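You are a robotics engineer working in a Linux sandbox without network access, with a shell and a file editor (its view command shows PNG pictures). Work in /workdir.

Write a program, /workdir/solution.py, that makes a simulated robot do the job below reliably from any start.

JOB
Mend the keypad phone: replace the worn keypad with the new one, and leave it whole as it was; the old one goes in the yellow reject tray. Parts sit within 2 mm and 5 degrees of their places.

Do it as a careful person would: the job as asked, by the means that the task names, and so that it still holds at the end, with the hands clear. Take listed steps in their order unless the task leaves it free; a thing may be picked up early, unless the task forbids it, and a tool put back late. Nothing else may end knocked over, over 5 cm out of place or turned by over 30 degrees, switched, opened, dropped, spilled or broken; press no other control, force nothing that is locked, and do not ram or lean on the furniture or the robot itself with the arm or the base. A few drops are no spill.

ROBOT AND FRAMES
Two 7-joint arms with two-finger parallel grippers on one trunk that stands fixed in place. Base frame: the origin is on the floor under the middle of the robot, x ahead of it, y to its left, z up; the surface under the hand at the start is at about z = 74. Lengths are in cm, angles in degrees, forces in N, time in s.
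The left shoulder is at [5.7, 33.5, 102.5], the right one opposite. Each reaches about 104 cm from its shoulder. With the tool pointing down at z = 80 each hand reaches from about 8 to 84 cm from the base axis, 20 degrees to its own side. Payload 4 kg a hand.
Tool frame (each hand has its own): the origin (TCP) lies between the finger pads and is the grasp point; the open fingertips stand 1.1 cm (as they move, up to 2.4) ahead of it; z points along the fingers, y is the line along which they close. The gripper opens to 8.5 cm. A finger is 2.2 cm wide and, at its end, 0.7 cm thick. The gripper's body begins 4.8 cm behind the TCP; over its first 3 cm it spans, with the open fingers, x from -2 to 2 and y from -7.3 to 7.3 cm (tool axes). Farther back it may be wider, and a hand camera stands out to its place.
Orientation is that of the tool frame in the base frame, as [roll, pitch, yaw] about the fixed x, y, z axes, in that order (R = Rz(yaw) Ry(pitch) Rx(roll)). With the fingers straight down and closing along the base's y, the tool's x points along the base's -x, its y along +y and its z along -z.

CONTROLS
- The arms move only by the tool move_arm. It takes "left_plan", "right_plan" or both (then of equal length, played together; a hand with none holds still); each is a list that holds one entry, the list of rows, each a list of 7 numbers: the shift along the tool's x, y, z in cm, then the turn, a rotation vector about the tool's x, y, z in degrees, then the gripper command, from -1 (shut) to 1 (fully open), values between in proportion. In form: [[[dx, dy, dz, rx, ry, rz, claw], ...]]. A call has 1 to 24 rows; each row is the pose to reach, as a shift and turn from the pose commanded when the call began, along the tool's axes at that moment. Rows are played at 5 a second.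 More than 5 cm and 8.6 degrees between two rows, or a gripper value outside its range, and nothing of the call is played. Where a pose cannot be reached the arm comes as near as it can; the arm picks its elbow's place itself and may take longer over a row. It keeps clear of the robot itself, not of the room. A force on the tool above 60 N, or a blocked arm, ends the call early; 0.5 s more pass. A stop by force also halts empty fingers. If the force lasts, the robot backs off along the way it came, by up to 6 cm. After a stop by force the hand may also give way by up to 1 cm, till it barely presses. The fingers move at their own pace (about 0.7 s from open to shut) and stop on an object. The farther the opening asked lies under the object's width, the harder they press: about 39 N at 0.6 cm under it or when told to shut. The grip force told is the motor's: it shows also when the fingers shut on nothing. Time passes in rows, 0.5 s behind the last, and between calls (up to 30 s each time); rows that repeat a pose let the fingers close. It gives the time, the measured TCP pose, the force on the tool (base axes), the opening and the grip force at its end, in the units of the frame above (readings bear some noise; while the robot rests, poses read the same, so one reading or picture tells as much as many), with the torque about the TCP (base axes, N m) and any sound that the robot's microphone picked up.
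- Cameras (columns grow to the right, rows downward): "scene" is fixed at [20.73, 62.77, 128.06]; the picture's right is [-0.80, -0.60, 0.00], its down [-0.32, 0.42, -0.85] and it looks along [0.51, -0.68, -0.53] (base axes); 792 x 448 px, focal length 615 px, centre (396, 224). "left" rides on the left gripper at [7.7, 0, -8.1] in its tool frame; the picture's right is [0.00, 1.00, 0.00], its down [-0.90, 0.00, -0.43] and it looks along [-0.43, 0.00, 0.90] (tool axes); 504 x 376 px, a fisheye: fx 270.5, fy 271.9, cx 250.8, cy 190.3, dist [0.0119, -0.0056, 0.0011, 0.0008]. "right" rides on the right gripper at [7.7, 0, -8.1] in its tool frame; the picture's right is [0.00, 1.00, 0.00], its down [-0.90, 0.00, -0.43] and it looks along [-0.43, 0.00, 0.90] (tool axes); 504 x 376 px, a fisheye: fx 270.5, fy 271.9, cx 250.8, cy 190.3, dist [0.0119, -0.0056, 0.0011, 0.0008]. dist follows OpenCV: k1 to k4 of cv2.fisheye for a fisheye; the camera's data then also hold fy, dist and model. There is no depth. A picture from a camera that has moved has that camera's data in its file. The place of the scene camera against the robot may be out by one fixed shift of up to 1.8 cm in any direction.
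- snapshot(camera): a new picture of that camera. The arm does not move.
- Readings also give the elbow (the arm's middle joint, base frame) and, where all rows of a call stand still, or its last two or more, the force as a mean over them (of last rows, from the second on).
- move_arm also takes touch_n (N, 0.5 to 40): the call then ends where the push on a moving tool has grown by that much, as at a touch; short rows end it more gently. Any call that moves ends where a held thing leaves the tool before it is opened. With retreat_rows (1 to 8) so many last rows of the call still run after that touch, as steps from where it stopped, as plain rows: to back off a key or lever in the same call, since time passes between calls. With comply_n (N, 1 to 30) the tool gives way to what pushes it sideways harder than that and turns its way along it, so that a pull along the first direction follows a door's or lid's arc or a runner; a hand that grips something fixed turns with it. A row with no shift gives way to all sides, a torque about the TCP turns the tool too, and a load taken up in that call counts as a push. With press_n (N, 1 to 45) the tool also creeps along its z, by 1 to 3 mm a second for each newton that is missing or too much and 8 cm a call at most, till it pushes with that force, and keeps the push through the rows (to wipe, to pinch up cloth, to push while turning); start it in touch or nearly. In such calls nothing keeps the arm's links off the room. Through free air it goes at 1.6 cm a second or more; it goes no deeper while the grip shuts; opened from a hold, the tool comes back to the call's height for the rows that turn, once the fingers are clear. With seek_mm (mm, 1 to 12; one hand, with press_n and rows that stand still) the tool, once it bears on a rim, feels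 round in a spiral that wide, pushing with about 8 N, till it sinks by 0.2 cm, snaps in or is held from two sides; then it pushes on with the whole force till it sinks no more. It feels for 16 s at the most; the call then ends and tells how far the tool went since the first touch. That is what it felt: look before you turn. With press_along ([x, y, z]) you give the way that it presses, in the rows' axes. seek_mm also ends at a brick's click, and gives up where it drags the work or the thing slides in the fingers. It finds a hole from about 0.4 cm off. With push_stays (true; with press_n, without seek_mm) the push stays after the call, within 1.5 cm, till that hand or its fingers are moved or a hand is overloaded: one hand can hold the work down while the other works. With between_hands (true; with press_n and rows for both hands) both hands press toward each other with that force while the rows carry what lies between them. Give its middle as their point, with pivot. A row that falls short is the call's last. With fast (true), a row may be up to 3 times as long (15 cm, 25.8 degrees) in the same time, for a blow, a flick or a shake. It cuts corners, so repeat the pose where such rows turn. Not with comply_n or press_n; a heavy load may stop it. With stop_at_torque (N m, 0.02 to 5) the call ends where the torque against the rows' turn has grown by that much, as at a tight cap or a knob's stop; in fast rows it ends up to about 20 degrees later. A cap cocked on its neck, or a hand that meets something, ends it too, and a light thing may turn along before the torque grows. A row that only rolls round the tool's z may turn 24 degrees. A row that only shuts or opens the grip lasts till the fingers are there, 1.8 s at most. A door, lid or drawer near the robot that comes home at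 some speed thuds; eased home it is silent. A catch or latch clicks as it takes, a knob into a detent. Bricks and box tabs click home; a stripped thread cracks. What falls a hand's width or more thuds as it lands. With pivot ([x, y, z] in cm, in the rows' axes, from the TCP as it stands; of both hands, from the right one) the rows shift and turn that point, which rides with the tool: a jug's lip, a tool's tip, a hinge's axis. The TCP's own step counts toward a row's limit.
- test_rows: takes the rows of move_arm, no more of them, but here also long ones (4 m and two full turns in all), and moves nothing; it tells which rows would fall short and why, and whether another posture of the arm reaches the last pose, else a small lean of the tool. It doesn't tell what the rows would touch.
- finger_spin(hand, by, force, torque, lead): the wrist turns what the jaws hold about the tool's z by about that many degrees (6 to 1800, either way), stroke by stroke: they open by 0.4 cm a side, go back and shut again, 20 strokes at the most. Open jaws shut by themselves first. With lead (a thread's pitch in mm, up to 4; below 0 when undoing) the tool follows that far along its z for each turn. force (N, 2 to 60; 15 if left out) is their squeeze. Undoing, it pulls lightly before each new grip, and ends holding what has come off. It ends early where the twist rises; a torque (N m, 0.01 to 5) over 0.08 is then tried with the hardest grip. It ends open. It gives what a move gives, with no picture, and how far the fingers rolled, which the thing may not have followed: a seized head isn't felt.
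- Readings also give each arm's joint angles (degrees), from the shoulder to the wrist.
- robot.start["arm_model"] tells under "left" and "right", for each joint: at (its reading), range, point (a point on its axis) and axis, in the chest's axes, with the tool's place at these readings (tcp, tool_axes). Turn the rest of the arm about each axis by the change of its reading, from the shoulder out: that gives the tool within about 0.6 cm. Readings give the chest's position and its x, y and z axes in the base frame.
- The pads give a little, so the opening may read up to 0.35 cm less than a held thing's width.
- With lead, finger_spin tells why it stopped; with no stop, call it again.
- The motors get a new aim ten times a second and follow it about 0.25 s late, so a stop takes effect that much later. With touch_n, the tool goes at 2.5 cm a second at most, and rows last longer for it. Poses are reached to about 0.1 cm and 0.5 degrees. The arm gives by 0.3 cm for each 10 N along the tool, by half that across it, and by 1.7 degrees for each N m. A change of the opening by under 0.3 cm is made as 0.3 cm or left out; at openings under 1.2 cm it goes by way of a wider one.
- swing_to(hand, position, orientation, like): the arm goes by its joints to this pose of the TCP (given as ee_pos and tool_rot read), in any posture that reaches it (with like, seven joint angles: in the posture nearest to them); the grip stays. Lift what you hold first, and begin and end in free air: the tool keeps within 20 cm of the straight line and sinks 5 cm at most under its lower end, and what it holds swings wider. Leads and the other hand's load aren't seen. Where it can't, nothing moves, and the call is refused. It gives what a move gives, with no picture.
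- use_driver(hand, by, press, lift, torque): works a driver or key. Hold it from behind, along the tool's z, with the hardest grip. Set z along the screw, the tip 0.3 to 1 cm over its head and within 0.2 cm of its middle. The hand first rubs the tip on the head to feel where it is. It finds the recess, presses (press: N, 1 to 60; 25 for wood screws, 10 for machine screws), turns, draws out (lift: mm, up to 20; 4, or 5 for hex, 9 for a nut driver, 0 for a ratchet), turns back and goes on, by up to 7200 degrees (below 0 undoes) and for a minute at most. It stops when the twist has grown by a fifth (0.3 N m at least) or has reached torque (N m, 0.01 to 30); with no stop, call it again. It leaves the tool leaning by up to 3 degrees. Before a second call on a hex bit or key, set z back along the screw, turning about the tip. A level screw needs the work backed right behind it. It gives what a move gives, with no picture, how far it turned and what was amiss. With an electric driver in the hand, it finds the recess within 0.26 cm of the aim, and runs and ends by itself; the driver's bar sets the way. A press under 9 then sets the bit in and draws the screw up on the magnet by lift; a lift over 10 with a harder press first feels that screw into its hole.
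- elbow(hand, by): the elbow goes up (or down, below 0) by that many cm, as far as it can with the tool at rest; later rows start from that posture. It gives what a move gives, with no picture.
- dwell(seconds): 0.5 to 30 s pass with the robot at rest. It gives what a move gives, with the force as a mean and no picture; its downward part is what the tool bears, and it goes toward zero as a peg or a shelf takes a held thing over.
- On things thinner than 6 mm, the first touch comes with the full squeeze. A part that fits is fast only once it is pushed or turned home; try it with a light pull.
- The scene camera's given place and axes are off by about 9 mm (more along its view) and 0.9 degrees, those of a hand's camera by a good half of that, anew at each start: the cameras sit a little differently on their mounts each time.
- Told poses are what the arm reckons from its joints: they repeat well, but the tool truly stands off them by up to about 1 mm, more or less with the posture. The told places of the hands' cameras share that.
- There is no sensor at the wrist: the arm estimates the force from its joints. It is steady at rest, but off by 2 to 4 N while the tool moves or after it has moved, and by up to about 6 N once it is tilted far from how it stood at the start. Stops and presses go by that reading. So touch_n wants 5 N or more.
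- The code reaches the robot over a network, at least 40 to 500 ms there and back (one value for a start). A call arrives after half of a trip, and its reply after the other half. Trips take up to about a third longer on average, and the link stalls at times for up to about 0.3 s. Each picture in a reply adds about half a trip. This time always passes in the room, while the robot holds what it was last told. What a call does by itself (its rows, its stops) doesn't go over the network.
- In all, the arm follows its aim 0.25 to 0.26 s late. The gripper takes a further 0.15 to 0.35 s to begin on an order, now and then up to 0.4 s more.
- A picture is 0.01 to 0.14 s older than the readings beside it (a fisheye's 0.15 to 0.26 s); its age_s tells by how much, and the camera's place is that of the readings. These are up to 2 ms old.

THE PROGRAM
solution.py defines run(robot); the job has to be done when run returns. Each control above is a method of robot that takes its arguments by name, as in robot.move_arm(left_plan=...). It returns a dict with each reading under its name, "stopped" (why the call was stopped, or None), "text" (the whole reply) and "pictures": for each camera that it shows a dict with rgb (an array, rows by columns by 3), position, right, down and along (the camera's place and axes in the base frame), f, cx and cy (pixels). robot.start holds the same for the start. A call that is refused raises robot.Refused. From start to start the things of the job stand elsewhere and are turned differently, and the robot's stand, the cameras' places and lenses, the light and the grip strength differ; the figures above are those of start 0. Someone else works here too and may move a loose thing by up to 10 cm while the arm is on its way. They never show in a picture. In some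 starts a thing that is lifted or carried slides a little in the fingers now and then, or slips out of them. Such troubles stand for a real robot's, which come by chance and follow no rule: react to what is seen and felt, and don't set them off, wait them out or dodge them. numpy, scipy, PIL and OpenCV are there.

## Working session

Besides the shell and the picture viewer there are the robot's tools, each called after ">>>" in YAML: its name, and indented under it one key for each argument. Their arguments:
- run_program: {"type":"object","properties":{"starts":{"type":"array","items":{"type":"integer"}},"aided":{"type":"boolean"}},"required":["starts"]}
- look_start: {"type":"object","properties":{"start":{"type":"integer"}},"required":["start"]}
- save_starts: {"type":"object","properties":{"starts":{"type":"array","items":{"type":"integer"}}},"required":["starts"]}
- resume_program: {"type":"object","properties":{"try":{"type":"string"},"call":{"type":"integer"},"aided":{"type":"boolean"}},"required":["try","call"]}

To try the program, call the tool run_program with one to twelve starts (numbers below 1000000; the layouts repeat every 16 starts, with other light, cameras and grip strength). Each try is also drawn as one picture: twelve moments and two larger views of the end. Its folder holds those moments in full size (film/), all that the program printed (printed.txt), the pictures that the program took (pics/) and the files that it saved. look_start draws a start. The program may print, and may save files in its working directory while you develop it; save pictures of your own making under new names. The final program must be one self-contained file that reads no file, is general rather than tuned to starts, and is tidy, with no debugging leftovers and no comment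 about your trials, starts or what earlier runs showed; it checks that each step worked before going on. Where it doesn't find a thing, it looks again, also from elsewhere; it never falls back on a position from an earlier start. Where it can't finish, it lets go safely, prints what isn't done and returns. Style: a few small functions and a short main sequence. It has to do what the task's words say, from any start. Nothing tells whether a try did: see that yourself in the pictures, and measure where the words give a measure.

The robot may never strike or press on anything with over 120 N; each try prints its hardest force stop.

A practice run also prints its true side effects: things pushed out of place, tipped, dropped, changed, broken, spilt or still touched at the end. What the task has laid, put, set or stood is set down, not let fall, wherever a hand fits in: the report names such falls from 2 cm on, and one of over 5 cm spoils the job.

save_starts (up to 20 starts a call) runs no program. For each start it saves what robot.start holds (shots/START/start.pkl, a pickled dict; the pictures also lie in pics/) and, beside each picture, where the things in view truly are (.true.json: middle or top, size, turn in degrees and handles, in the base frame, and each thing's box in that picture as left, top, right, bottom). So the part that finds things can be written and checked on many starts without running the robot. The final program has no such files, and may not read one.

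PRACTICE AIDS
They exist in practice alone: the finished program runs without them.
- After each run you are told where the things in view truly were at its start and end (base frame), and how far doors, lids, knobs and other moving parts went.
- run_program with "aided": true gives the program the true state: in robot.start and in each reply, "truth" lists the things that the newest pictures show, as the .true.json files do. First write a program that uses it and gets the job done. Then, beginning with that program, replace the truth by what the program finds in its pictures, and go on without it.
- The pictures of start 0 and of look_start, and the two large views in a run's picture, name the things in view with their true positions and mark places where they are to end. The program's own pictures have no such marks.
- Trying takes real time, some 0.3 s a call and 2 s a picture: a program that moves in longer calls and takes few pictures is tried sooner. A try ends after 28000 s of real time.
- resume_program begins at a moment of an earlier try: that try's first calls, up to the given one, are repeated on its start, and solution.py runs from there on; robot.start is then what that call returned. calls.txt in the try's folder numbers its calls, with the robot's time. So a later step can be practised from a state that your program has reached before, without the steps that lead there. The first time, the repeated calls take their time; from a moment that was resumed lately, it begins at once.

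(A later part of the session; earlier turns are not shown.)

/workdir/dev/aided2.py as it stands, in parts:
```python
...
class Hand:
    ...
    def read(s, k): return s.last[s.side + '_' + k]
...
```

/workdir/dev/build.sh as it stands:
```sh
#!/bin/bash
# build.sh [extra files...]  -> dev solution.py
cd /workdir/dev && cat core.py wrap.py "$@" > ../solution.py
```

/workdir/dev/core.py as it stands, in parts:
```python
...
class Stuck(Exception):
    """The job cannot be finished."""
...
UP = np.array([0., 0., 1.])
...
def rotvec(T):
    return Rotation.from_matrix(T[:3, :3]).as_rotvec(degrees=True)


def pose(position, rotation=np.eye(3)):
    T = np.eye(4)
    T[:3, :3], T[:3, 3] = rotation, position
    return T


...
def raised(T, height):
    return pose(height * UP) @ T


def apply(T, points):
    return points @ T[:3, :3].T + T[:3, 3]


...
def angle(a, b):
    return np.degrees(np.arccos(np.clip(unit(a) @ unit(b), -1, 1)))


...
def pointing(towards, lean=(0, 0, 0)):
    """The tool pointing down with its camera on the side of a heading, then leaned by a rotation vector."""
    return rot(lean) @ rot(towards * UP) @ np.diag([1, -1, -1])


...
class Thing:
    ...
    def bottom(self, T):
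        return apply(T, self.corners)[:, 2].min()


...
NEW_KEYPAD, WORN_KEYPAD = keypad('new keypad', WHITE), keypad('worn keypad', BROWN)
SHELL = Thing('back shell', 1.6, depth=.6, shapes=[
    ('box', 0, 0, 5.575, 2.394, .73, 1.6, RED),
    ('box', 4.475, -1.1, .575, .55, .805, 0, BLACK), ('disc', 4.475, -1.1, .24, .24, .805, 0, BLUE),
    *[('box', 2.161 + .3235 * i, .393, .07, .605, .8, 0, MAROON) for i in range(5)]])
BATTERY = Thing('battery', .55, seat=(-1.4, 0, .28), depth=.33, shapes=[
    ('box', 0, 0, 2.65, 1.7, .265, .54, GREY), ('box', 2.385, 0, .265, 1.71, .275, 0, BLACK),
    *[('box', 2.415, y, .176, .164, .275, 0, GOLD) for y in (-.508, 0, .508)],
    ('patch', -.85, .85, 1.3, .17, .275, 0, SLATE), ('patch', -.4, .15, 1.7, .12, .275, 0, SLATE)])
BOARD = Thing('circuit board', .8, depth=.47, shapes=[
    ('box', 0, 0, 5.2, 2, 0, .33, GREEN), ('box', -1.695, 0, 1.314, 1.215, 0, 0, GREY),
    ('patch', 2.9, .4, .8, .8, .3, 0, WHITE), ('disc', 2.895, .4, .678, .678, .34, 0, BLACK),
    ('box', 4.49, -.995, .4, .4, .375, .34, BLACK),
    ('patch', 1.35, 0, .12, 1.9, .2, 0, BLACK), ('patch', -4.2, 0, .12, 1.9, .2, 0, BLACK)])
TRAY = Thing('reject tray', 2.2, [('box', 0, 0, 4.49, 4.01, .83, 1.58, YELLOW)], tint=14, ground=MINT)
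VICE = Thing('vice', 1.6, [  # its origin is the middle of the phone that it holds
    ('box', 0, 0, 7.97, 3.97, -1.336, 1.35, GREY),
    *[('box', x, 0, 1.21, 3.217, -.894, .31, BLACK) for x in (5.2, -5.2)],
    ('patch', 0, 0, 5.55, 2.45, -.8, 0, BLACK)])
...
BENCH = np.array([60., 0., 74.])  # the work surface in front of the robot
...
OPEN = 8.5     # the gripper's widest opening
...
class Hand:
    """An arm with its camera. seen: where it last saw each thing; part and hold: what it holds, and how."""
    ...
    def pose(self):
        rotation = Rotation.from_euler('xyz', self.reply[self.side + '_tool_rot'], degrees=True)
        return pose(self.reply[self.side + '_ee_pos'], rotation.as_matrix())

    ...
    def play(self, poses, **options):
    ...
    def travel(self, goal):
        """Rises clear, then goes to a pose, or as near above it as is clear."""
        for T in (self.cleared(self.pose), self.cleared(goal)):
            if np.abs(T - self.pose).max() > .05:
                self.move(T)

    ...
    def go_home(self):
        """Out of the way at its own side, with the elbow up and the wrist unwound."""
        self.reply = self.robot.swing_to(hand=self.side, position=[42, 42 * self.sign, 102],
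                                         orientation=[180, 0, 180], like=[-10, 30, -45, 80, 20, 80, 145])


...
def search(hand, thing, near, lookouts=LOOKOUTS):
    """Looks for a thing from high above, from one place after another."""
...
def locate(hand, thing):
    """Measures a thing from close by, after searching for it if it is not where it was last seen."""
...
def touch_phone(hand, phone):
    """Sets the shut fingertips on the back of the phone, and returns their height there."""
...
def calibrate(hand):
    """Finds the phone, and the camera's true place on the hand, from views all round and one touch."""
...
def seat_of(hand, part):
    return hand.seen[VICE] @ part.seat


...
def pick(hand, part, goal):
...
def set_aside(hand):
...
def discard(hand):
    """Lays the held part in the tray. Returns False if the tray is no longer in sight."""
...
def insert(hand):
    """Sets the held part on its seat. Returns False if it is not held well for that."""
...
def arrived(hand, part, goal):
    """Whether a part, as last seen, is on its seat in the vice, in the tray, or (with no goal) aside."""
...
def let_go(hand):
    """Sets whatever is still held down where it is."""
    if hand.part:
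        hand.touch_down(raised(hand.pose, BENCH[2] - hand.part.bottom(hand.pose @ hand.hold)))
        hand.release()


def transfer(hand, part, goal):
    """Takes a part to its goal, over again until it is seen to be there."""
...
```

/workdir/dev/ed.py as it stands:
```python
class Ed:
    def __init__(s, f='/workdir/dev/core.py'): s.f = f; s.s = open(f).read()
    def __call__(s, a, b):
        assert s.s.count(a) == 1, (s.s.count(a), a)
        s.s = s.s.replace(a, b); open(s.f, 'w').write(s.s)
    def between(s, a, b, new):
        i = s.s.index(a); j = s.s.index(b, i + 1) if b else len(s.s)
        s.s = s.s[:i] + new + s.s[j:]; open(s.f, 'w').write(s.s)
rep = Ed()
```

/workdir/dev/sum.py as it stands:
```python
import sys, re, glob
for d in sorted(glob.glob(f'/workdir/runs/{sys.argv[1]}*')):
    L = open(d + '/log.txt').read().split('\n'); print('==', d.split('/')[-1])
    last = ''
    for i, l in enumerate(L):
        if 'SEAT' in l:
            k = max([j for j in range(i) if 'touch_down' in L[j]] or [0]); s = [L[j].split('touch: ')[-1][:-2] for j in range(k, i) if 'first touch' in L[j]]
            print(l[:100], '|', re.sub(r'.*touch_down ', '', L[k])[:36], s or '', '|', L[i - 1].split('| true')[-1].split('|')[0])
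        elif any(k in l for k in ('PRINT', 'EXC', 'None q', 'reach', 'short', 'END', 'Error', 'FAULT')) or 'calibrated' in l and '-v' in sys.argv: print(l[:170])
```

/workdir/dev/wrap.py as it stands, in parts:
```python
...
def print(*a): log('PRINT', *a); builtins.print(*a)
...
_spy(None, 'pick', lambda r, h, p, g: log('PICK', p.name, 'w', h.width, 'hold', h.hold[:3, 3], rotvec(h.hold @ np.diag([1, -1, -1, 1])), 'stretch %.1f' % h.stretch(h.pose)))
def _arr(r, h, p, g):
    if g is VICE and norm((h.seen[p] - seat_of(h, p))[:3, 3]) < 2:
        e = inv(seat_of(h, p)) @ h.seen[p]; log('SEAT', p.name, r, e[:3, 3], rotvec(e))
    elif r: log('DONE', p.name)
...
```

```bash
cd /workdir && sed -n 696,760p dev/core.py; cat runs/022_start0/log.txt | cut -c1-200 | head -150
```

```text
def run(robot):
    hands = Hand(robot, 'left'), Hand(robot, 'right')
    try:
        hand = prepare(*hands)
        for part, goal in STEPS:
            transfer(hand, part, goal)
        snap_shut(hand)
        print('The phone is mended.')
    except (Stuck, Setback, robot.Refused) as reason:
        print(f'Not done: {reason}.')
    for hand in hands:
        let_go(hand)
        hand.travel(raised(hand.pose, 8))
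  10.8 #4    find back shell [60.18 11.57 77.58] yaw -90.8 tilt 3.3 q 0.75 | true [60.5, 11.5, 77.6] -90.0 0 | pic 0
  19.0 #6    find back shell [60.14 11.55 77.15] yaw -90.3 tilt 0.8 q 0.99 | true [60.5, 11.5, 77.6] -90.0 0 | pic 1
  23.7 #8    track back shell [60.32 11.8  77.13] yaw -89.7 tilt 0.0 q 0.87 | true [60.5, 11.5, 77.6] -90.0 0 | pic 2
  26.5 #10    track back shell [60.14 11.71 77.12] yaw -90.1 tilt 0.0 q 0.91 | true [60.5, 11.5, 77.6] -90.0 0 | pic 3
  29.3 #12    track back shell [60.14 11.4  77.13] yaw -90.6 tilt 0.0 q 0.98 | true [60.5, 11.5, 77.6] -90.0 0 | pic 4
  32.1 #14    track back shell [60.49 11.27 77.31] yaw -90.4 tilt 0.0 q 0.58 | true [60.5, 11.5, 77.6] -90.0 0 | pic 5
  34.9 #16    track back shell [60.67 11.33 77.16] yaw -90.2 tilt 0.0 q 0.79 | true [60.5, 11.5, 77.6] -90.0 0 | pic 6
  37.6 #18    track back shell [60.72 11.59 77.17] yaw -90.3 tilt 0.0 q 0.96 | true [60.5, 11.5, 77.6] -90.0 0 | pic 7
  50.6 #22    touch_down gap 1.38 xy err [-0.   -0.02] [-1.1, -0.5, 1.8] lean 0 stretch 59.2 stopped
  50.6 #22 calibrated left [ 7.7  -0.35 -8.44] [-0.44  0.    0.9 ] [60.42 11.53 77.59] yaw -90.0 tilt 0.0
  55.8 #25    find new keypad [59.4  26.45 75.63] yaw -90.2 tilt 0.0 q 0.97 | true [59.5, 26.5, 75.7] -90.0 0 | pic 8
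  61.9 #27    find reject tray [69.01 -7.64 75.51] yaw -89.8 tilt 0.0 q 0.78 | true [69.0, -7.5, 75.7] -90.0 0 | pic 9
  67.6 #29    find back shell [60.44 11.52 77.62] yaw -90.0 tilt 0.0 q 0.99 | true [60.5, 11.5, 77.6] -90.0 0 | pic 10
  75.6 #33    grip 3.79 -> 4.79 34.9 [-0.8, -2.6, 2.7] z 79.18
  77.5 #34    !! ['heard: pop']
  77.5 #34 PICK back shell w 4.79 hold [0.07 0.   1.56] [ 0.2   0.2  -0.05] stretch 59.8
  81.0 #37    track back shell [46.44 24.59 79.53] yaw -90.1 tilt 0.3 q 0.92 | true [46.5, 24.5, 79.6] -90.0 0 | pic 11
  81.0 #37    hold back shell None [-0.04 -0.02 -0.04] [ 0.    0.   -0.04] w 4.79
  87.9 #39    touch_down gap -0.04 xy err [ 0.01 -0.01] [-1.2, 0.2, 5.3] lean 0 stretch 42.0 free
  90.0 #40    grip 5.59 -> 5.61 0.1 [-1.0, -0.4, -0.5] z 76.37
  90.0 #40    release at [46.42 24.54 76.37]
  93.0 #43    find back shell [46.4  24.53 74.72] yaw -90.2 tilt 0.0 q 1.00 | true [46.5, 24.5, 74.8] -90.0 0 | pic 12
  93.0 #43 DONE back shell
  97.0 #45    find battery [60.46 12.89 77.99] yaw -90.1 tilt 0.0 q 0.93 | true [60.5, 12.9, 77.9] -90.0 0 | pic 13
 105.0 #49    grip 2.4 -> 3.4 33.7 [-1.9, -0.1, 0.7] z 79.98
 107.0 #50 PICK battery w 3.4 hold [0.01 0.   1.99] [ 0.3  -0.2  -0.04] stretch 59.4
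 109.3 #52    track battery [46.4  -1.43 78.81] yaw -90.3 tilt 0.3 q 0.75 | true [46.5, -1.5, 78.8] -90.0 0 | pic 14
 109.3 #52    hold battery None [-0.08 -0.01 -0.16] [ 0.   -0.   -0.29] w 3.4
 116.1 #54    touch_down gap -0.05 xy err [ 0.01 -0.03] [-0.6, 0.6, 4.2] lean 0 stretch 53.8 free
 118.3 #55    grip 4.2 -> 4.19 0.0 [-0.5, -0.1, -0.1] z 76.39
 118.3 #55    release at [46.44 -1.58 76.39]
 121.2 #58    find battery [46.43 -1.51 74.18] yaw -90.1 tilt 0.0 q 0.94 | true [46.5, -1.6, 74.3] -90.0 0 | pic 15
 121.2 #58 DONE battery
 125.0 #60    find circuit board [60.42 11.49 77.66] yaw -90.1 tilt 0.0 q 0.91 | true [60.5, 11.5, 77.6] -90.0 0 | pic 16
 133.0 #64    grip 3.0 -> 3.99 33.3 [-1.2, -0.4, 1.1] z 79.53
 134.9 #65 PICK circuit board w 3.99 hold [0.01 0.   1.87] [ 0.2  -0.3  -0.34] stretch 59.6
 138.0 #68    track circuit board [46.35 11.59 78.96] yaw -90.1 tilt 0.1 q 0.81 | true [46.4, 11.5, 79.1] -90.0 0 | pic 17
 138.0 #68    hold circuit board None [-0.08 -0.01 -0.11] [ 0.    0.   -0.18] w 3.99
 144.9 #70    touch_down gap -0.07 xy err [ 0.1  -0.03] [0.2, -1.9, 3.7] lean 0 stretch 46.4 free
 147.0 #71    grip 4.79 -> 4.79 0.0 [0.0, -1.0, -0.2] z 76.31
 147.0 #71    release at [46.51 11.44 76.31]
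 149.5 #74    find circuit board [46.51 11.51 74.29] yaw -90.1 tilt 0.0 q 0.97 | true [46.6, 11.4, 74.4] -90.0 0 | pic 18
 149.5 #74 DONE circuit board
 154.0 #76    find reject tray [68.99 -7.47 75.77] yaw -89.0 tilt 0.0 q 0.92 | true [69.0, -7.5, 75.7] -90.0 0 | pic 19
 157.6 #78    find worn keypad [60.43 14.44 76.76] yaw -90.0 tilt 0.0 q 0.98 | true [60.5, 14.4, 76.8] -90.0 0 | pic 20
 166.8 #82    grip 3.0 -> 3.83 37.6 [-0.9, -1.1, 5.1] z 79.06
 168.8 #83 PICK worn keypad w 3.83 hold [-0.08  0.    2.3 ] [0.1  0.   0.17] stretch 58.7
 172.4 #86    track reject tray [69.05 -7.32 75.65] yaw -90.1 tilt 0.0 q 0.71 | true [69.0, -7.5, 75.7] -90.0 0 | pic 21
 174.1 #88    track worn keypad [69.04 -7.33 79.29] yaw -33.1 tilt 6.0 q 0.90 | true [69.1, -7.3, 79.4] -33.0 6 | pic 22
 174.1 #88    hold worn keypad None [-0.   -0.02 -0.03] [ 0.    0.   -0.15] w 3.83
 180.6 #90    touch_down gap -0.10 xy err [-0.02  0.  ] [-1.2, -0.6, 2.6] lean 6 stretch 72.2 free
 182.3 #91    grip 4.63 -> 4.59 0.0 [-0.5, -2.6, -0.3] z 77.61
 182.3 #91    release at [68.9  -7.21 77.61]
 186.2 #94    find reject tray [69.01 -7.47 75.8 ] yaw -89.7 tilt 0.0 q 0.93 | true [69.0, -7.5, 75.7] -90.0 0 | pic 23
 189.8 #96    find worn keypad [69.07 -7.31 75.17] yaw -32.8 tilt 0.0 q 0.91 | true [69.2, -7.3, 75.4] -33.0 0 | pic 24
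 189.8 #96 DONE worn keypad
 193.9 #98    find vice [60.4  11.5  77.59] yaw -90.1 tilt 0.0 q 0.99 | true [60.5, 10.3, 75.7] -90.0 0 | pic 25
 196.7 #100    find new keypad [59.41 26.45 75.65] yaw -90.1 tilt 0.0 q 1.00 | true [59.5, 26.5, 75.7] -90.0 0 | pic 26
 207.6 #105    grip 3.0 -> 3.83 37.9 [-2.3, -0.9, 0.8] z 77.85
 209.6 #106 PICK new keypad w 3.83 hold [0.02 0.   2.2 ] [ 0.   -0.1   0.41] stretch 54.6
 212.6 #109    track new keypad [60.39 14.5  79.1 ] yaw -89.9 tilt 0.2 q 0.92 | true [60.5, 14.5, 79.2] -90.0 1 | pic 27
 212.6 #109    hold new keypad None [-0.12 -0.02 -0.04] [ 0.   -0.    0.23] w 3.83
 219.4 #112    touch_down gap 0.04 xy err [-0.02  0.04] [-1.9, 0.2, 5.7] lean 0 stretch 58.4 free
 221.6 #113    grip 4.63 -> 4.72 0.0 [-0.4, -0.6, 0.2] z 79.06
 221.6 #113    release at [60.39 14.33 79.06]
 224.0 #116    find vice [60.44 11.53 77.58] yaw -90.1 tilt 0.0 q 1.00 | true [60.5, 10.3, 75.7] -90.0 0 | pic 28
 225.9 #118    find new keypad [60.39 14.4  76.8 ] yaw -90.0 tilt 0.0 q 0.97 | true [60.5, 14.4, 76.8] -90.0 0 | pic 29
 225.9 #118 SEAT new keypad True [ 0.01 -0.06  0.03] [-0.   -0.    0.12]
 228.8 #120    find vice [60.43 11.53 77.59] yaw -90.1 tilt 0.0 q 0.93 | true [60.5, 10.3, 75.7] -90.0 0 | pic 30
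 231.5 #122    find circuit board [46.5  11.48 74.3 ] yaw -90.2 tilt 0.0 q 0.94 | true [46.6, 11.4, 74.4] -90.0 0 | pic 31
 240.6 #126    grip 3.0 -> 3.99 34.4 [-2.5, -0.2, 5.8] z 76.26
 242.5 #127 PICK circuit board w 3.99 hold [-0.03  0.    1.96] [ 0.   -0.   -0.17] stretch 46.6
 245.8 #130    track circuit board [60.44 11.54 79.22] yaw -90.3 tilt 0.4 q 0.85 | true [60.5, 11.5, 79.2] -90.0 0 | pic 32
 245.8 #130    hold circuit board None [ 0.01 -0.01  0.06] [ 0.   -0.   -0.08] w 3.99
 252.5 #133    touch_down gap -0.00 xy err [0.   0.01] [-1.2, -0.6, 2.6] lean 0 stretch 59.5 stopped
 254.2 #134    grip 4.79 -> 4.79 0.1 [-1.1, -0.7, 2.0] z 79.48
 254.2 #134    release at [60.45 11.53 79.48]
 256.5 #137    find vice [60.43 11.54 77.59] yaw -90.1 tilt 0.0 q 0.98 | true [60.5, 10.3, 75.7] -90.0 0 | pic 33
 256.5 #138    find circuit board [60.46 11.51 77.67] yaw -90.2 tilt 0.0 q 0.90 | true [60.5, 11.5, 77.6] -90.0 0 | pic 34
 256.5 #138 SEAT circuit board True [0.02 0.03 0.09] [-0.    0.   -0.12]
 256.5 #139    find vice [60.43 11.53 77.59] yaw -90.1 tilt 0.0 q 0.97 | true [60.5, 10.3, 75.7] -90.0 0 | pic 35
 262.1 #141    find battery [46.46 -1.56 74.29] yaw -90.2 tilt 0.0 q 0.92 | true [46.5, -1.6, 74.3] -90.0 0 | pic 36
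 271.7 #145    grip 2.4 -> 3.4 33.9 [-0.4, -2.2, 3.7] z 76.33
 273.6 #146 PICK battery w 3.4 hold [0.02 0.   2.04] [-0.1  -0.4   0.13] stretch 53.7
 277.4 #149    track battery [60.39 13.01 78.92] yaw -90.1 tilt 0.6 q 0.67 | true [60.5, 13.0, 78.9] -90.0 1 | pic 37
 277.4 #149    hold battery None [-0.05 -0.02 -0.07] [-0.   -0.    0.03] w 3.4
 284.2 #152    touch_down gap -0.07 xy err [-0.01 -0.02] [-1.3, -0.3, 4.4] lean 0 stretch 58.9 free
 285.9 #153    grip 4.2 -> 4.19 0.0 [-0.3, -1.1, 0.2] z 79.73
 285.9 #153    release at [60.48 12.94 79.73]
 288.7 #156    find vice [60.43 11.52 77.59] yaw -90.2 tilt 0.0 q 0.99 | true [60.5, 10.3, 75.7] -90.0 0 | pic 38
 290.6 #158    find battery [60.37 12.89 77.95] yaw -89.8 tilt 0.0 q 0.92 | true [60.4, 12.9, 77.9] -90.0 0 | pic 39
 290.6 #158 SEAT battery True [ 0.03 -0.06  0.09] [-0.   -0.    0.36]
 293.1 #160    find vice [60.42 11.52 77.59] yaw -90.1 tilt 0.0 q 0.99 | true [60.5, 10.3, 75.7] -90.0 0 | pic 40
 296.2 #162    find back shell [46.42 24.52 74.72] yaw -90.2 tilt 0.0 q 1.00 | true [46.5, 24.5, 74.8] -90.0 0 | pic 41
 305.9 #166    grip 3.79 -> 4.79 33.9 [-0.4, -0.9, 0.4] z 76.32
 307.8 #167 PICK back shell w 4.79 hold [-0.02  0.    1.6 ] [ 0.1  -0.    0.08] stretch 42.1
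 311.5 #170    track back shell [60.37 11.45 79.59] yaw -90.1 tilt 0.1 q 0.89 | true [60.5, 11.5, 79.6] -90.0 0 | pic 42
 311.5 #170    hold back shell None [ 0.02 -0.01  0.05] [ 0.   -0.    0.06] w 4.79
 318.6 #173    touch_down gap 0.12 xy err [0.04 0.01] [-1.0, -0.2, 2.3] lean 0 stretch 59.5 stopped
 320.1 #174    grip 5.59 -> 5.61 0.0 [-0.8, -0.3, 1.5] z 79.26
 320.1 #174    release at [60.48 11.52 79.26]
 322.8 #177    find vice [60.43 11.51 77.59] yaw -90.1 tilt 0.0 q 0.80 | true [60.5, 10.3, 75.7] -90.0 0 | pic 43
 324.7 #179    find back shell [60.46 11.51 77.74] yaw -90.1 tilt 0.0 q 0.98 | true [60.5, 11.5, 77.7] -90.0 0 | pic 44
 324.7 #179 SEAT back shell True [0.01 0.04 0.16] [ 0.   -0.    0.04]
 336.0 #183    touch_down gap 1.09 xy err [ 0.04 -0.  ] [0.0, 0.6, 1.2] lean 0 stretch 59.5 stopped
 338.3 #184    !! ['heard: snap']
 338.3 #184 PRINT The phone is mended.
 342.5 #187 joints left [ -65.8   18.4 -100.2   20.8    7.1   42.6 -134.2] [ 27.4  77.3  -8.  111.6  58.1  92.2 160.3]
 342.5 #187 joints right [ -65.8   42.1 -103.6   86.4   41.8   91.9  142.8] [ -65.3   47.3 -100.2   98.3   46.3  101.9  147.7]
 342.5 #187 END cpu 40 pics 45
```

View /workdir/start0/pics/000_scene.png

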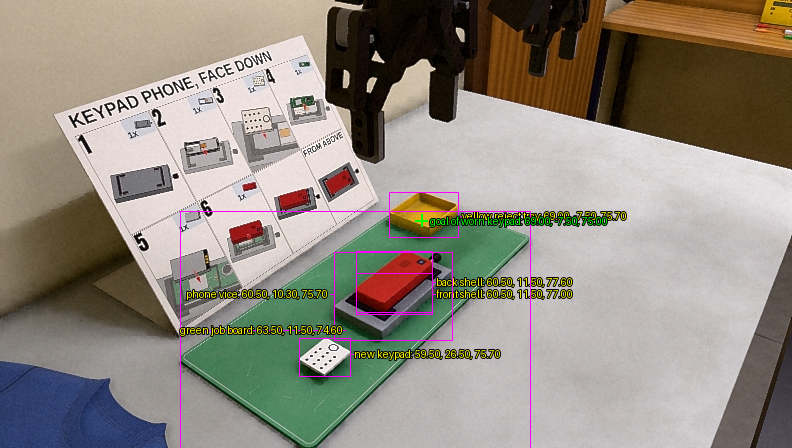

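```bash
cd /workdir/dev && cp core.py core_v22.py && cat > /tmp/e.py <<'EOF'
import sys; sys.path.insert(0, '/workdir/dev')
from ed import rep
rep('''        self.opening, self.seen, self.part, self.hold = OPEN, {}, None, None
''', '''        self.opening, self.seen = OPEN, {}
        self.part = self.hold = self.span = None
''')
rep('''    """An arm with its camera. seen: where it last saw each thing; part and hold: what it holds, and how."""
''', '''    """An arm with its camera.

    seen: where it last saw each thing
    part, hold, span: what it holds, that part's pose in the tool frame, and its width between the fingers
    """
''')
rep.between('def arrived(', 'def let_go', '''def arrived(hand, part, goal, slack):
    """Whether a part, as last seen, is on its seat in the vice, in the tray, or (with no goal) aside."""
    place = hand.seen[part]
    if goal is VICE:
        error = inv(seat_of(hand, part)) @ place
        proud = (apply(error, part.corners) - part.corners)[:, 2].max()
        return proud < (.32 if part is SHELL else .16) + slack and norm(error[:2, 3]) < .2 + slack and norm(rotvec(error)) < 3
    if goal is TRAY:
        x, y, z = (inv(hand.seen[TRAY]) @ place)[:3, 3]
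        return abs(x) < 3 and abs(y) < 2.5 and z < .6 and angle(place[:3, 2], UP) < 10
    return part.bottom(place) < BENCH[2] + 1 and angle(place[:3, 2], UP) < 4


''')
rep.between('def transfer(', None, '''def transfer(hand, part, goal):
    """Takes a part to its goal, over again until it is seen to be there."""
    for attempt in range(12):
        try:
            let_go(hand)
            if goal:
                locate(hand, goal)
            locate(hand, part)
            if arrived(hand, part, goal, .01 * attempt):
                return
            pick(hand, part, goal)
            if not (goal is VICE and insert(hand) or goal is TRAY and discard(hand)):
                set_aside(hand)
        except Setback as setback:
            print(f'Starting over: {setback}.')
    raise Stuck(f'the {part.name} does not get there')


def snap_shut(hand):
    """Presses on the back shell. Returns whether it was heard to snap home."""
    for force in (28, 40):
        touch_phone(hand, hand.seen[VICE])
        hand.play([hand.pose] * 8, press_n=force)
        if 'snap' in hand.reply['text']:
            return True
    return False


def prepare(left, right):
    """Finds the phone and returns the hand that is nearer to it, ready for the work."""
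    right.go_home()
    left.go_home()
    phone = search(left, SHELL, pose(BENCH))
    hand = left if phone[1, 3] > 0 else right
    if hand is right:
        left.go_home()
    hand.seen[SHELL] = phone
    calibrate(hand)
    for thing in (NEW_KEYPAD, TRAY):
        hand.seen[thing] = search(hand, thing, hand.seen[VICE])
    return hand


def withdraw(hand):
    with suppress(Setback, hand.robot.Refused):
        let_go(hand)
        hand.travel(raised(hand.pose, 8))


STEPS = [(SHELL, None), (BATTERY, None), (BOARD, None), (WORN_KEYPAD, TRAY),
         (NEW_KEYPAD, VICE), (BOARD, VICE), (BATTERY, VICE), (SHELL, VICE)]


def run(robot):
    hands, step = (Hand(robot, 'left'), Hand(robot, 'right')), 0
    try:
        hand = prepare(*hands)
        for _ in range(3):
            for step, (part, goal) in enumerate(STEPS):
                transfer(hand, part, goal)
            if snap_shut(hand):
                transfer(hand, WORN_KEYPAD, TRAY)
                print('The phone is mended.')
                return
        raise Stuck('the back shell does not snap home')
    except (Stuck, Setback, robot.Refused) as reason:
        print(f'Stopped: {reason}. Not put in place:', ', '.join(part.name for part, goal in STEPS[step:] if goal))
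    finally:
        for hand in hands:
            withdraw(hand)
''')
rep('from itertools import product\n', 'from contextlib import suppress\nfrom itertools import product\n')
rep('''        self.reply = self.robot.swing_to(hand=self.side, position=[42, 42 * self.sign, 102],
                                         orientation=[180, 0, 180], like=[-10, 30, -45, 80, 20, 80, 145])
''', '''        home = [42, 42 * self.sign, 102]
        try:
            self.reply = self.robot.swing_to(hand=self.side, position=home, orientation=[180, 0, 180],
                                             like=[-10, 30, -45, 80, 20, 80, 145])
        except self.robot.Refused:
            self.travel(pose(home, pointing(180)))
''')
EOF
python3 /tmp/e.py && sed -i 's/def _arr(r, h, p, g):/def _arr(r, h, p, g, *a):/' wrap.py && ./build.sh && python3 -c "import ast;ast.parse(open('/workdir/solution.py').read())"
```

```text
(no output)
```

>>> run_program:
  starts: [2,3,4,5,7,8,9,10,12,13,14,15]
  aided: true

```text
start 2: the program ran to its end; ended at 513 s after 238 calls; force stops 0; side effects: none; picture: runs/023_start2/film.png
truly, at the start (base frame, cm): new keypad middle [59.5, 11.5, 75.7], turned -90.0 degrees; front shell middle [60.5, -3.5, 77.0], turned -90.0 degrees; back shell middle [60.5, -3.5, 77.6], turned -90.0 degrees; tray top [69.0, -22.5, 75.0], turned -90.0 degrees; phone vice middle [60.5, -4.7, 75.7], turned -90.0 degrees; yellow reject tray middle [69.0, -22.5, 75.7], turned -90.0 degrees; green job board middle [63.5, -3.5, 74.6], turned -90.0 degrees
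truly, at the end (base frame, cm): new keypad middle [60.5, -0.6, 76.8], turned -90.0 degrees; front shell middle [60.5, -3.5, 77.0], turned -90.0 degrees; back shell middle [60.5, -3.5, 77.6], turned -90.0 degrees; worn keypad middle [69.2, -22.5, 75.4], turned 10.0 degrees; tray top [69.0, -22.5, 75.0], turned -90.0 degrees; yellow reject tray middle [69.0, -22.5, 75.7], turned -90.0 degrees; phone vice middle [60.5, -4.7, 75.7], turned -90.0 degrees; green job board middle [63.5, -3.5, 74.6], turned -90.0 degrees; keypad leaflet middle [88.7, -2.4, 87.3], turned -89.0 degrees; microfibre cloth middle [38.4, 61.1, 75.8], its own corners [[35.5, 64.6, 74.1], [31.1, 54.6, 74.1], [36.4, 54.7, 74.1], [49.2, 68.7, 74.1]], 35% lying open
Starting over: the new keypad slipped out.
The phone is mended.

start 3: the program ran to its end; ended at 347 s after 191 calls; force stops 0; side effects: none; picture: runs/023_start3/film.png
truly, at the start (base frame, cm): new keypad middle [59.5, 26.5, 75.7], turned -90.0 degrees; front shell middle [60.5, 11.5, 77.0], turned -90.0 degrees; back shell middle [60.5, 11.5, 77.6], turned -90.0 degrees; tray top [69.0, -7.5, 75.0], turned -90.0 degrees; yellow reject tray middle [69.0, -7.5, 75.7], turned -90.0 degrees; phone vice middle [60.5, 10.3, 75.7], turned -90.0 degrees; green job board middle [63.5, 11.5, 74.6], turned -90.0 degrees; shop t-shirt middle [72.8, 64.9, 74.2], its own corners (two of the hem, then the upper outer ends) [[89.4, 88.1, 74.2], [56.1, 88.1, 74.2], [47.5, 53.4, 74.3], [98.0, 53.4, 74.3]], the middle of its top edge [72.8, 44.6, 74.2], 100% lying open
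truly, at the end (base frame, cm): front shell middle [60.5, 11.5, 77.0], turned -90.0 degrees; back shell middle [60.5, 11.5, 77.6], turned -90.0 degrees; worn keypad middle [69.0, -7.5, 75.4], turned -33.0 degrees; tray top [69.0, -7.5, 75.0], turned -90.0 degrees; yellow reject tray middle [69.0, -7.5, 75.7], turned -90.0 degrees; phone vice middle [60.5, 10.3, 75.7], turned -90.0 degrees; green job board middle [63.5, 11.5, 74.6], turned -90.0 degrees; keypad leaflet middle [88.4, 13.0, 87.3], turned -91.0 degrees
The phone is mended.

start 4: the program ran to its end; ended at 371 s after 193 calls; force stops 0; side effects: none; picture: runs/023_start4/film.png
truly, at the start (base frame, cm): new keypad middle [59.5, 11.5, 75.7], turned -90.0 degrees; front shell middle [60.5, -3.5, 77.0], turned -90.0 degrees; back shell middle [60.5, -3.5, 77.6], turned -90.0 degrees; tray top [69.0, -22.5, 75.0], turned -90.0 degrees; phone vice middle [60.5, -4.7, 75.7], turned -90.0 degrees; yellow reject tray middle [69.0, -22.5, 75.7], turned -90.0 degrees; green job board middle [63.5, -3.5, 74.6], turned -90.0 degrees
truly, at the end (base frame, cm): new keypad middle [60.5, -0.6, 76.8], turned -90.0 degrees; front shell middle [60.5, -3.5, 77.0], turned -90.0 degrees; back shell middle [60.5, -3.5, 77.6], turned -90.0 degrees; worn keypad middle [69.2, -22.5, 75.4], turned 10.0 degrees; tray top [69.0, -22.5, 75.0], turned -90.0 degrees; yellow reject tray middle [69.0, -22.5, 75.7], turned -90.0 degrees; keypad leaflet middle [87.1, -7.2, 87.3], turned -92.0 degrees; phone vice middle [60.5, -4.7, 75.7], turned -90.0 degrees; green job board middle [63.5, -3.5, 74.6], turned -90.0 degrees
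The phone is mended.

start 5: the program ran to its end; ended at 343 s after 191 calls; force stops 0; side effects: none; picture: runs/023_start5/film.png
truly, at the start (base frame, cm): new keypad middle [59.5, 21.5, 75.7], turned -90.0 degrees; front shell middle [60.5, 6.5, 77.0], turned -90.0 degrees; back shell middle [60.5, 6.5, 77.6], turned -90.0 degrees; tray top [69.0, -12.5, 75.0], turned -90.0 degrees; phone vice middle [60.5, 5.3, 75.7], turned -90.0 degrees; yellow reject tray middle [69.0, -12.5, 75.7], turned -90.0 degrees; green job board middle [63.5, 6.5, 74.6], turned -90.0 degrees; keypad leaflet middle [87.5, 13.6, 87.3], turned -85.0 degrees
truly, at the end (base frame, cm): front shell middle [60.5, 6.5, 77.0], turned -90.0 degrees; back shell middle [60.5, 6.5, 77.6], turned -90.0 degrees; worn keypad middle [69.2, -12.6, 75.4], turned -36.0 degrees; tray top [69.0, -12.5, 75.0], turned -90.0 degrees; yellow reject tray middle [69.0, -12.5, 75.7], turned -90.0 degrees; phone vice middle [60.5, 5.3, 75.7], turned -90.0 degrees; green job board middle [63.5, 6.5, 74.6], turned -90.0 degrees; keypad leaflet middle [87.5, 13.6, 87.3], turned -85.0 degrees
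The phone is mended.

start 7: the program ran to its end; ended at 361 s after 190 calls; force stops 0; side effects: none; picture: runs/023_start7/film.png
truly, at the start (base frame, cm): new keypad middle [64.5, 21.5, 75.7], turned -90.0 degrees; front shell middle [65.5, 6.5, 77.0], turned -90.0 degrees; back shell middle [65.5, 6.5, 77.6], turned -90.0 degrees; tray top [74.0, -12.5, 75.0], turned -90.0 degrees; phone vice middle [65.5, 5.3, 75.7], turned -90.0 degrees; green job board middle [68.5, 6.5, 74.6], turned -90.0 degrees
truly, at the end (base frame, cm): front shell middle [65.5, 6.5, 77.0], turned -90.0 degrees; back shell middle [65.5, 6.5, 77.6], turned -90.0 degrees; worn keypad middle [74.3, -12.4, 75.4], turned -35.0 degrees; tray top [74.0, -12.5, 75.0], turned -90.0 degrees; yellow reject tray middle [74.0, -12.5, 75.7], turned -90.0 degrees; keypad leaflet middle [92.9, 0.3, 87.3], turned -95.0 degrees; phone vice middle [65.5, 5.3, 75.7], turned -90.0 degrees; green job board middle [68.5, 6.5, 74.6], turned -90.0 degrees
The phone is mended.

start 8: the program ran to its end; ended at 390 s after 192 calls; force stops 0; side effects: none; picture: runs/023_start8/film.png
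truly, at the start (base frame, cm): new keypad middle [64.5, 6.5, 75.7], turned -90.0 degrees; front shell middle [65.5, -8.5, 77.0], turned -90.0 degrees; back shell middle [65.5, -8.5, 77.6], turned -90.0 degrees; tray top [74.0, -27.5, 75.0], turned -90.0 degrees; phone vice middle [65.5, -9.7, 75.7], turned -90.0 degrees; yellow reject tray middle [74.0, -27.5, 75.7], turned -90.0 degrees; green job board middle [68.5, -8.5, 74.6], turned -90.0 degrees
truly, at the end (base frame, cm): new keypad middle [65.6, -5.6, 76.8], turned -90.0 degrees; front shell middle [65.5, -8.5, 77.0], turned -90.0 degrees; back shell middle [65.5, -8.5, 77.6], turned -90.0 degrees; worn keypad middle [74.3, -27.5, 75.4], turned 5.0 degrees; tray top [74.0, -27.5, 75.0], turned -90.0 degrees; yellow reject tray middle [74.0, -27.5, 75.7], turned -90.0 degrees; phone vice middle [65.5, -9.7, 75.7], turned -90.0 degrees; green job board middle [68.5, -8.5, 74.6], turned -90.0 degrees; keypad leaflet middle [93.4, -7.9, 87.3], turned -89.0 degrees; microfibre cloth middle [43.3, 56.2, 75.8], its own corners [[40.5, 59.6, 74.1], [36.1, 49.6, 74.1], [41.4, 49.8, 74.1], [54.2, 63.7, 74.1]], 35% lying open
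Starting over: the circuit board slipped out.
The phone is mended.

start 9: the program ran to its end; ended at 366 s after 203 calls; force stops 0; side effects: none; picture: runs/023_start9/film.png
truly, at the start (base frame, cm): new keypad middle [64.5, 21.5, 75.7], turned -90.0 degrees; front shell middle [65.5, 6.5, 77.0], turned -90.0 degrees; back shell middle [65.5, 6.5, 77.6], turned -90.0 degrees; tray top [74.0, -12.5, 75.0], turned -90.0 degrees; yellow reject tray middle [74.0, -12.5, 75.7], turned -90.0 degrees; phone vice middle [65.5, 5.3, 75.7], turned -90.0 degrees; green job board middle [68.5, 6.5, 74.6], turned -90.0 degrees
truly, at the end (base frame, cm): front shell middle [65.5, 6.5, 77.0], turned -90.0 degrees; back shell middle [65.5, 6.5, 77.6], turned -90.0 degrees; worn keypad middle [74.1, -12.6, 75.4], turned -34.0 degrees; tray top [74.0, -12.5, 75.0], turned -90.0 degrees; yellow reject tray middle [74.0, -12.5, 75.7], turned -90.0 degrees; phone vice middle [65.5, 5.3, 75.7], turned -90.0 degrees; green job board middle [68.5, 6.5, 74.6], turned -90.0 degrees; keypad leaflet middle [93.5, 10.7, 87.3], turned -93.0 degrees
Starting over: the fingers missed the back shell.
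The phone is mended.

start 10: the program ran to its end; ended at 401 s after 222 calls; force stops 0; side effects: none; picture: runs/023_start10/film.png
truly, at the start (base frame, cm): new keypad middle [64.5, 16.5, 75.7], turned -90.0 degrees; front shell middle [65.5, 1.5, 77.0], turned -90.0 degrees; back shell middle [65.5, 1.5, 77.6], turned -90.0 degrees; tray top [74.0, -17.5, 75.0], turned -90.0 degrees; yellow reject tray middle [74.0, -17.5, 75.7], turned -90.0 degrees; phone vice middle [65.5, 0.3, 75.7], turned -90.0 degrees; green job board middle [68.5, 1.5, 74.6], turned -90.0 degrees
truly, at the end (base frame, cm): front shell middle [65.5, 1.5, 77.0], turned -90.0 degrees; back shell middle [65.5, 1.5, 77.6], turned -90.0 degrees; worn keypad middle [74.3, -17.7, 75.4], turned -37.0 degrees; tray top [74.0, -17.5, 75.0], turned -90.0 degrees; yellow reject tray middle [74.0, -17.5, 75.7], turned -90.0 degrees; phone vice middle [65.5, 0.3, 75.7], turned -90.0 degrees; green job board middle [68.5, 1.5, 74.6], turned -90.0 degrees; keypad leaflet middle [92.7, 10.7, 87.3], turned -85.0 degrees
Starting over: the back shell slipped out.
The phone is mended.

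start 12: the program ran to its end; ended at 375 s after 192 calls; force stops 0; side effects: none; picture: runs/023_start12/film.png
truly, at the start (base frame, cm): new keypad middle [64.5, 16.5, 75.7], turned -90.0 degrees; front shell middle [65.5, 1.5, 77.0], turned -90.0 degrees; back shell middle [65.5, 1.5, 77.6], turned -90.0 degrees; tray top [74.0, -17.5, 75.0], turned -90.0 degrees; phone vice middle [65.5, 0.3, 75.7], turned -90.0 degrees; green job board middle [68.5, 1.5, 74.6], turned -90.0 degrees; yellow reject tray middle [74.0, -17.5, 75.7], turned -90.0 degrees
truly, at the end (base frame, cm): front shell middle [65.5, 1.5, 77.0], turned -90.0 degrees; back shell middle [65.5, 1.5, 77.6], turned -90.0 degrees; worn keypad middle [74.2, -17.6, 75.4], turned -37.0 degrees; tray top [74.0, -17.5, 75.0], turned -90.0 degrees; yellow reject tray middle [74.0, -17.5, 75.7], turned -90.0 degrees; keypad leaflet middle [93.1, -4.5, 87.3], turned -86.0 degrees; phone vice middle [65.5, 0.3, 75.7], turned -90.0 degrees; green job board middle [68.5, 1.5, 74.6], turned -90.0 degrees
The phone is mended.

start 13: the program ran to its end; ended at 459 s after 216 calls; force stops 0; side effects: none; picture: runs/023_start13/film.png
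truly, at the start (base frame, cm): new keypad middle [69.5, 11.5, 75.7], turned -90.0 degrees; front shell middle [70.5, -3.5, 77.0], turned -90.0 degrees; back shell middle [70.5, -3.5, 77.6], turned -90.0 degrees; tray top [79.0, -22.5, 75.0], turned -90.0 degrees; phone vice middle [70.5, -4.7, 75.7], turned -90.0 degrees; yellow reject tray middle [79.0, -22.5, 75.7], turned -90.0 degrees; green job board middle [73.5, -3.5, 74.6], turned -90.0 degrees
truly, at the end (base frame, cm): new keypad middle [70.6, -0.6, 76.8], turned -90.0 degrees; front shell middle [70.5, -3.5, 77.0], turned -90.0 degrees; back shell middle [70.5, -3.5, 77.6], turned -90.0 degrees; worn keypad middle [79.5, -22.4, 75.4], turned 9.0 degrees; tray top [79.0, -22.5, 75.0], turned -90.0 degrees; yellow reject tray middle [79.0, -22.5, 75.7], turned -90.0 degrees; phone vice middle [70.5, -4.7, 75.7], turned -90.0 degrees; green job board middle [73.5, -3.5, 74.6], turned -90.0 degrees; keypad leaflet middle [98.3, 1.7, 87.3], turned -94.0 degrees; microfibre cloth middle [48.4, 61.1, 75.8], its own corners [[45.5, 64.6, 74.1], [41.1, 54.6, 74.1], [46.4, 54.7, 74.1], [59.2, 68.7, 74.1]], 35% lying open
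The phone is mended.

start 14: the program ran to its end; ended at 366 s after 195 calls; force stops 0; side effects: none; picture: runs/023_start14/film.png
truly, at the start (base frame, cm): new keypad middle [64.5, 16.5, 75.7], turned -90.0 degrees; front shell middle [65.5, 1.5, 77.0], turned -90.0 degrees; back shell middle [65.5, 1.5, 77.6], turned -90.0 degrees; tray top [74.0, -17.5, 75.0], turned -90.0 degrees; phone vice middle [65.5, 0.3, 75.7], turned -90.0 degrees; green job board middle [68.5, 1.5, 74.6], turned -90.0 degrees; yellow reject tray middle [74.0, -17.5, 75.7], turned -90.0 degrees
truly, at the end (base frame, cm): front shell middle [65.5, 1.5, 77.0], turned -90.0 degrees; back shell middle [65.5, 1.5, 77.6], turned -90.0 degrees; worn keypad middle [74.3, -17.7, 75.4], turned -37.0 degrees; tray top [74.0, -17.5, 75.0], turned -90.0 degrees; yellow reject tray middle [74.0, -17.5, 75.7], turned -90.0 degrees; keypad leaflet middle [92.9, -7.6, 87.3], turned -84.0 degrees; phone vice middle [65.5, 0.3, 75.7], turned -90.0 degrees; green job board middle [68.5, 1.5, 74.6], turned -90.0 degrees
The phone is mended.

start 15: the program ran to its end; ended at 422 s after 217 calls; force stops 0; side effects: none; picture: runs/023_start15/film.png
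truly, at the start (base frame, cm): new keypad middle [69.5, 26.5, 75.7], turned -90.0 degrees; front shell middle [70.5, 11.5, 77.0], turned -90.0 degrees; back shell middle [70.5, 11.5, 77.6], turned -90.0 degrees; tray top [79.0, -7.5, 75.0], turned -90.0 degrees; phone vice middle [70.5, 10.3, 75.7], turned -90.0 degrees; yellow reject tray middle [79.0, -7.5, 75.7], turned -90.0 degrees; green job board middle [73.5, 11.5, 74.6], turned -90.0 degrees
truly, at the end (base frame, cm): front shell middle [70.5, 11.5, 77.0], turned -90.0 degrees; back shell middle [70.5, 11.5, 77.6], turned -90.0 degrees; worn keypad middle [79.4, -7.7, 75.4], turned -30.0 degrees; tray top [79.0, -7.5, 75.0], turned -90.0 degrees; yellow reject tray middle [79.0, -7.5, 75.7], turned -90.0 degrees; phone vice middle [70.5, 10.3, 75.7], turned -90.0 degrees; green job board middle [73.5, 11.5, 74.6], turned -90.0 degrees; keypad leaflet middle [96.9, 17.1, 87.3], turned -88.0 degrees
Starting over: the fingers missed the back shell.
The phone is mended.
```

```bash
cd /workdir && python3 dev/sum.py 023 | cut -c1-200 | grep -v "SEAT.*True.*free |\|SEAT.*True.*| gap.* xy err [^|]*  |" | head -90
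```

```text
== 023_start10
 295.5 #160 SEAT battery False [0.04 0.08 0.13] [-0.07 -1.61  0.11] | gap 0.06 xy err [ 0.05 -0.03] [-1.2,  |  [65.6, 2.9, 77.9] -90.0 0 
 338.0 #186 PRINT Starting over: the back shell slipped out.
 395.7 #219 PRINT The phone is mended.
 401.2 #222 END cpu 57 pics 53
== 023_start12
 246.7 #117 SEAT new keypad True [-0.04 -0.04 -0.06] [-0.   -0.    0.14] | gap 0.23 xy err [ 0.06 -0.01] [3.0,  ['[-0.1, 0.15, -0.02]'] |  [65.5, 4.4, 76.8] -90.0 0 
 368.3 #189 PRINT The phone is mended.
 374.9 #192 END cpu 51 pics 47
== 023_start13
 453.7 #214 PRINT The phone is mended.
 459.1 #216 END cpu 53 pics 50
== 023_start14
  29.4 #14    track back shell None q 0.45 | true [65.5, 1.5, 77.6] -90.0 0 | pic 5
 239.7 #120 SEAT new keypad True [-0.07  0.05  0.  ] [-0.   -0.   -0.05] | gap 0.20 xy err [0.08 0.03] [-0.9, - ['[0.03, 0.04, 0.0]'] |  [65.5, 4.4, 76.8] -90.0 0 
 361.6 #193 PRINT The phone is mended.
 366.2 #195 END cpu 51 pics 47
== 023_start15
 249.5 #118 SEAT new keypad True [-0.02 -0.05 -0.06] [ 0.   -0.    0.12] | gap 0.20 xy err [0.04 0.01] [0.2, 0. ['[-0.05, -0.01, -0.01]'] |  [70.5, 14.4, 76.8] -90.0 0 
 361.4 #182 PRINT Starting over: the fingers missed the back shell.
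 417.4 #215 PRINT The phone is mended.
 421.9 #217 END cpu 55 pics 50
== 023_start2
 227.8 #110 PRINT Starting over: the new keypad slipped out.
 232.0 #115    find new keypad None q 0.29 | true [60.8, 5.0, 76.4] -90.0 50 | pic 28
 246.1 #118    find new keypad None q 0.43 | true [60.8, 5.0, 76.4] -90.0 50 | pic 29
 274.4 #123    find new keypad None q 0.55 | true [60.8, 5.0, 76.4] -90.0 50 | pic 31
 319.2 #137    track new keypad None q 0.41 | true [37.5, -3.5, 80.1] -90.0 30 | pic 34
 380.3 #163 SEAT new keypad True [-0.01 -0.05 -0.02] [-0.   -0.    0.27] | gap 0.21 xy err [-0.02  0.04] [-1.2, ['[-0.04, 0.0, 0.02]'] |  [60.5, -0.6, 76.8] -90.0 0 
 490.0 #227 SEAT back shell True [0.04 0.03 0.19] [ 0.11 -0.56  0.55] | gap 0.60 xy err [0.03 0.04] [0.3, 0. ['[-0.03, -0.01, 0.0]'] |  [60.5, -3.5, 77.7] -90.0 0 
 509.1 #236 PRINT The phone is mended.
 513.4 #238 END cpu 89 pics 57
== 023_start3
 337.8 #189 PRINT The phone is mended.
 346.6 #191 END cpu 51 pics 47
== 023_start4
 316.5 #161 SEAT battery True [0.01 0.02 0.08] [ 0.  -0.   0.1] | gap 0.17 xy err [ 0.04 -0.01] [-0.1, ['[-0.02, -0.07, -0.01]'] |  [60.5, -2.1, 77.9] -90.0 0 
 366.7 #191 PRINT The phone is mended.
 370.8 #193 END cpu 57 pics 47
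== 023_start5
 226.7 #118 SEAT new keypad True [-0.17  0.06 -0.02] [ 0.   -0.    0.16] | gap 0.27 xy err [-0.02 -0.01] [-1.2, ['[-0.09, 0.03, 0.01]'] |  [60.5, 9.5, 76.8] -90.0 0 
 338.6 #189 PRINT The phone is mended.
 343.1 #191 END cpu 52 pics 47
== 023_start7
 356.7 #188 PRINT The phone is mended.
 361.4 #190 END cpu 52 pics 47
== 023_start8
 273.9 #134 PRINT Starting over: the circuit board slipped out.
 363.5 #181 SEAT back shell True [0.06 0.01 0.19] [-0.   0.   0.3] | gap 0.45 xy err [0.01 0.01] [0.8, -0 ['[-0.01, -0.01, 0.01]'] |  [65.5, -8.5, 77.7] -90.0 0 
 384.6 #190 PRINT The phone is mended.
 390.1 #192 END cpu 51 pics 46
== 023_start9
 229.3 #118 SEAT new keypad True [-0.08 -0.1  -0.06] [-0.   -0.   -0.18] | gap 0.24 xy err [0.03 0.02] [0.2, 0. ['[-0.08, -0.01, 0.0]'] |  [65.5, 9.4, 76.8] -90.0 0 
 308.1 #169 PRINT Starting over: the fingers missed the back shell.
 362.1 #201 PRINT The phone is mended.
 366.4 #203 END cpu 56 pics 51
```

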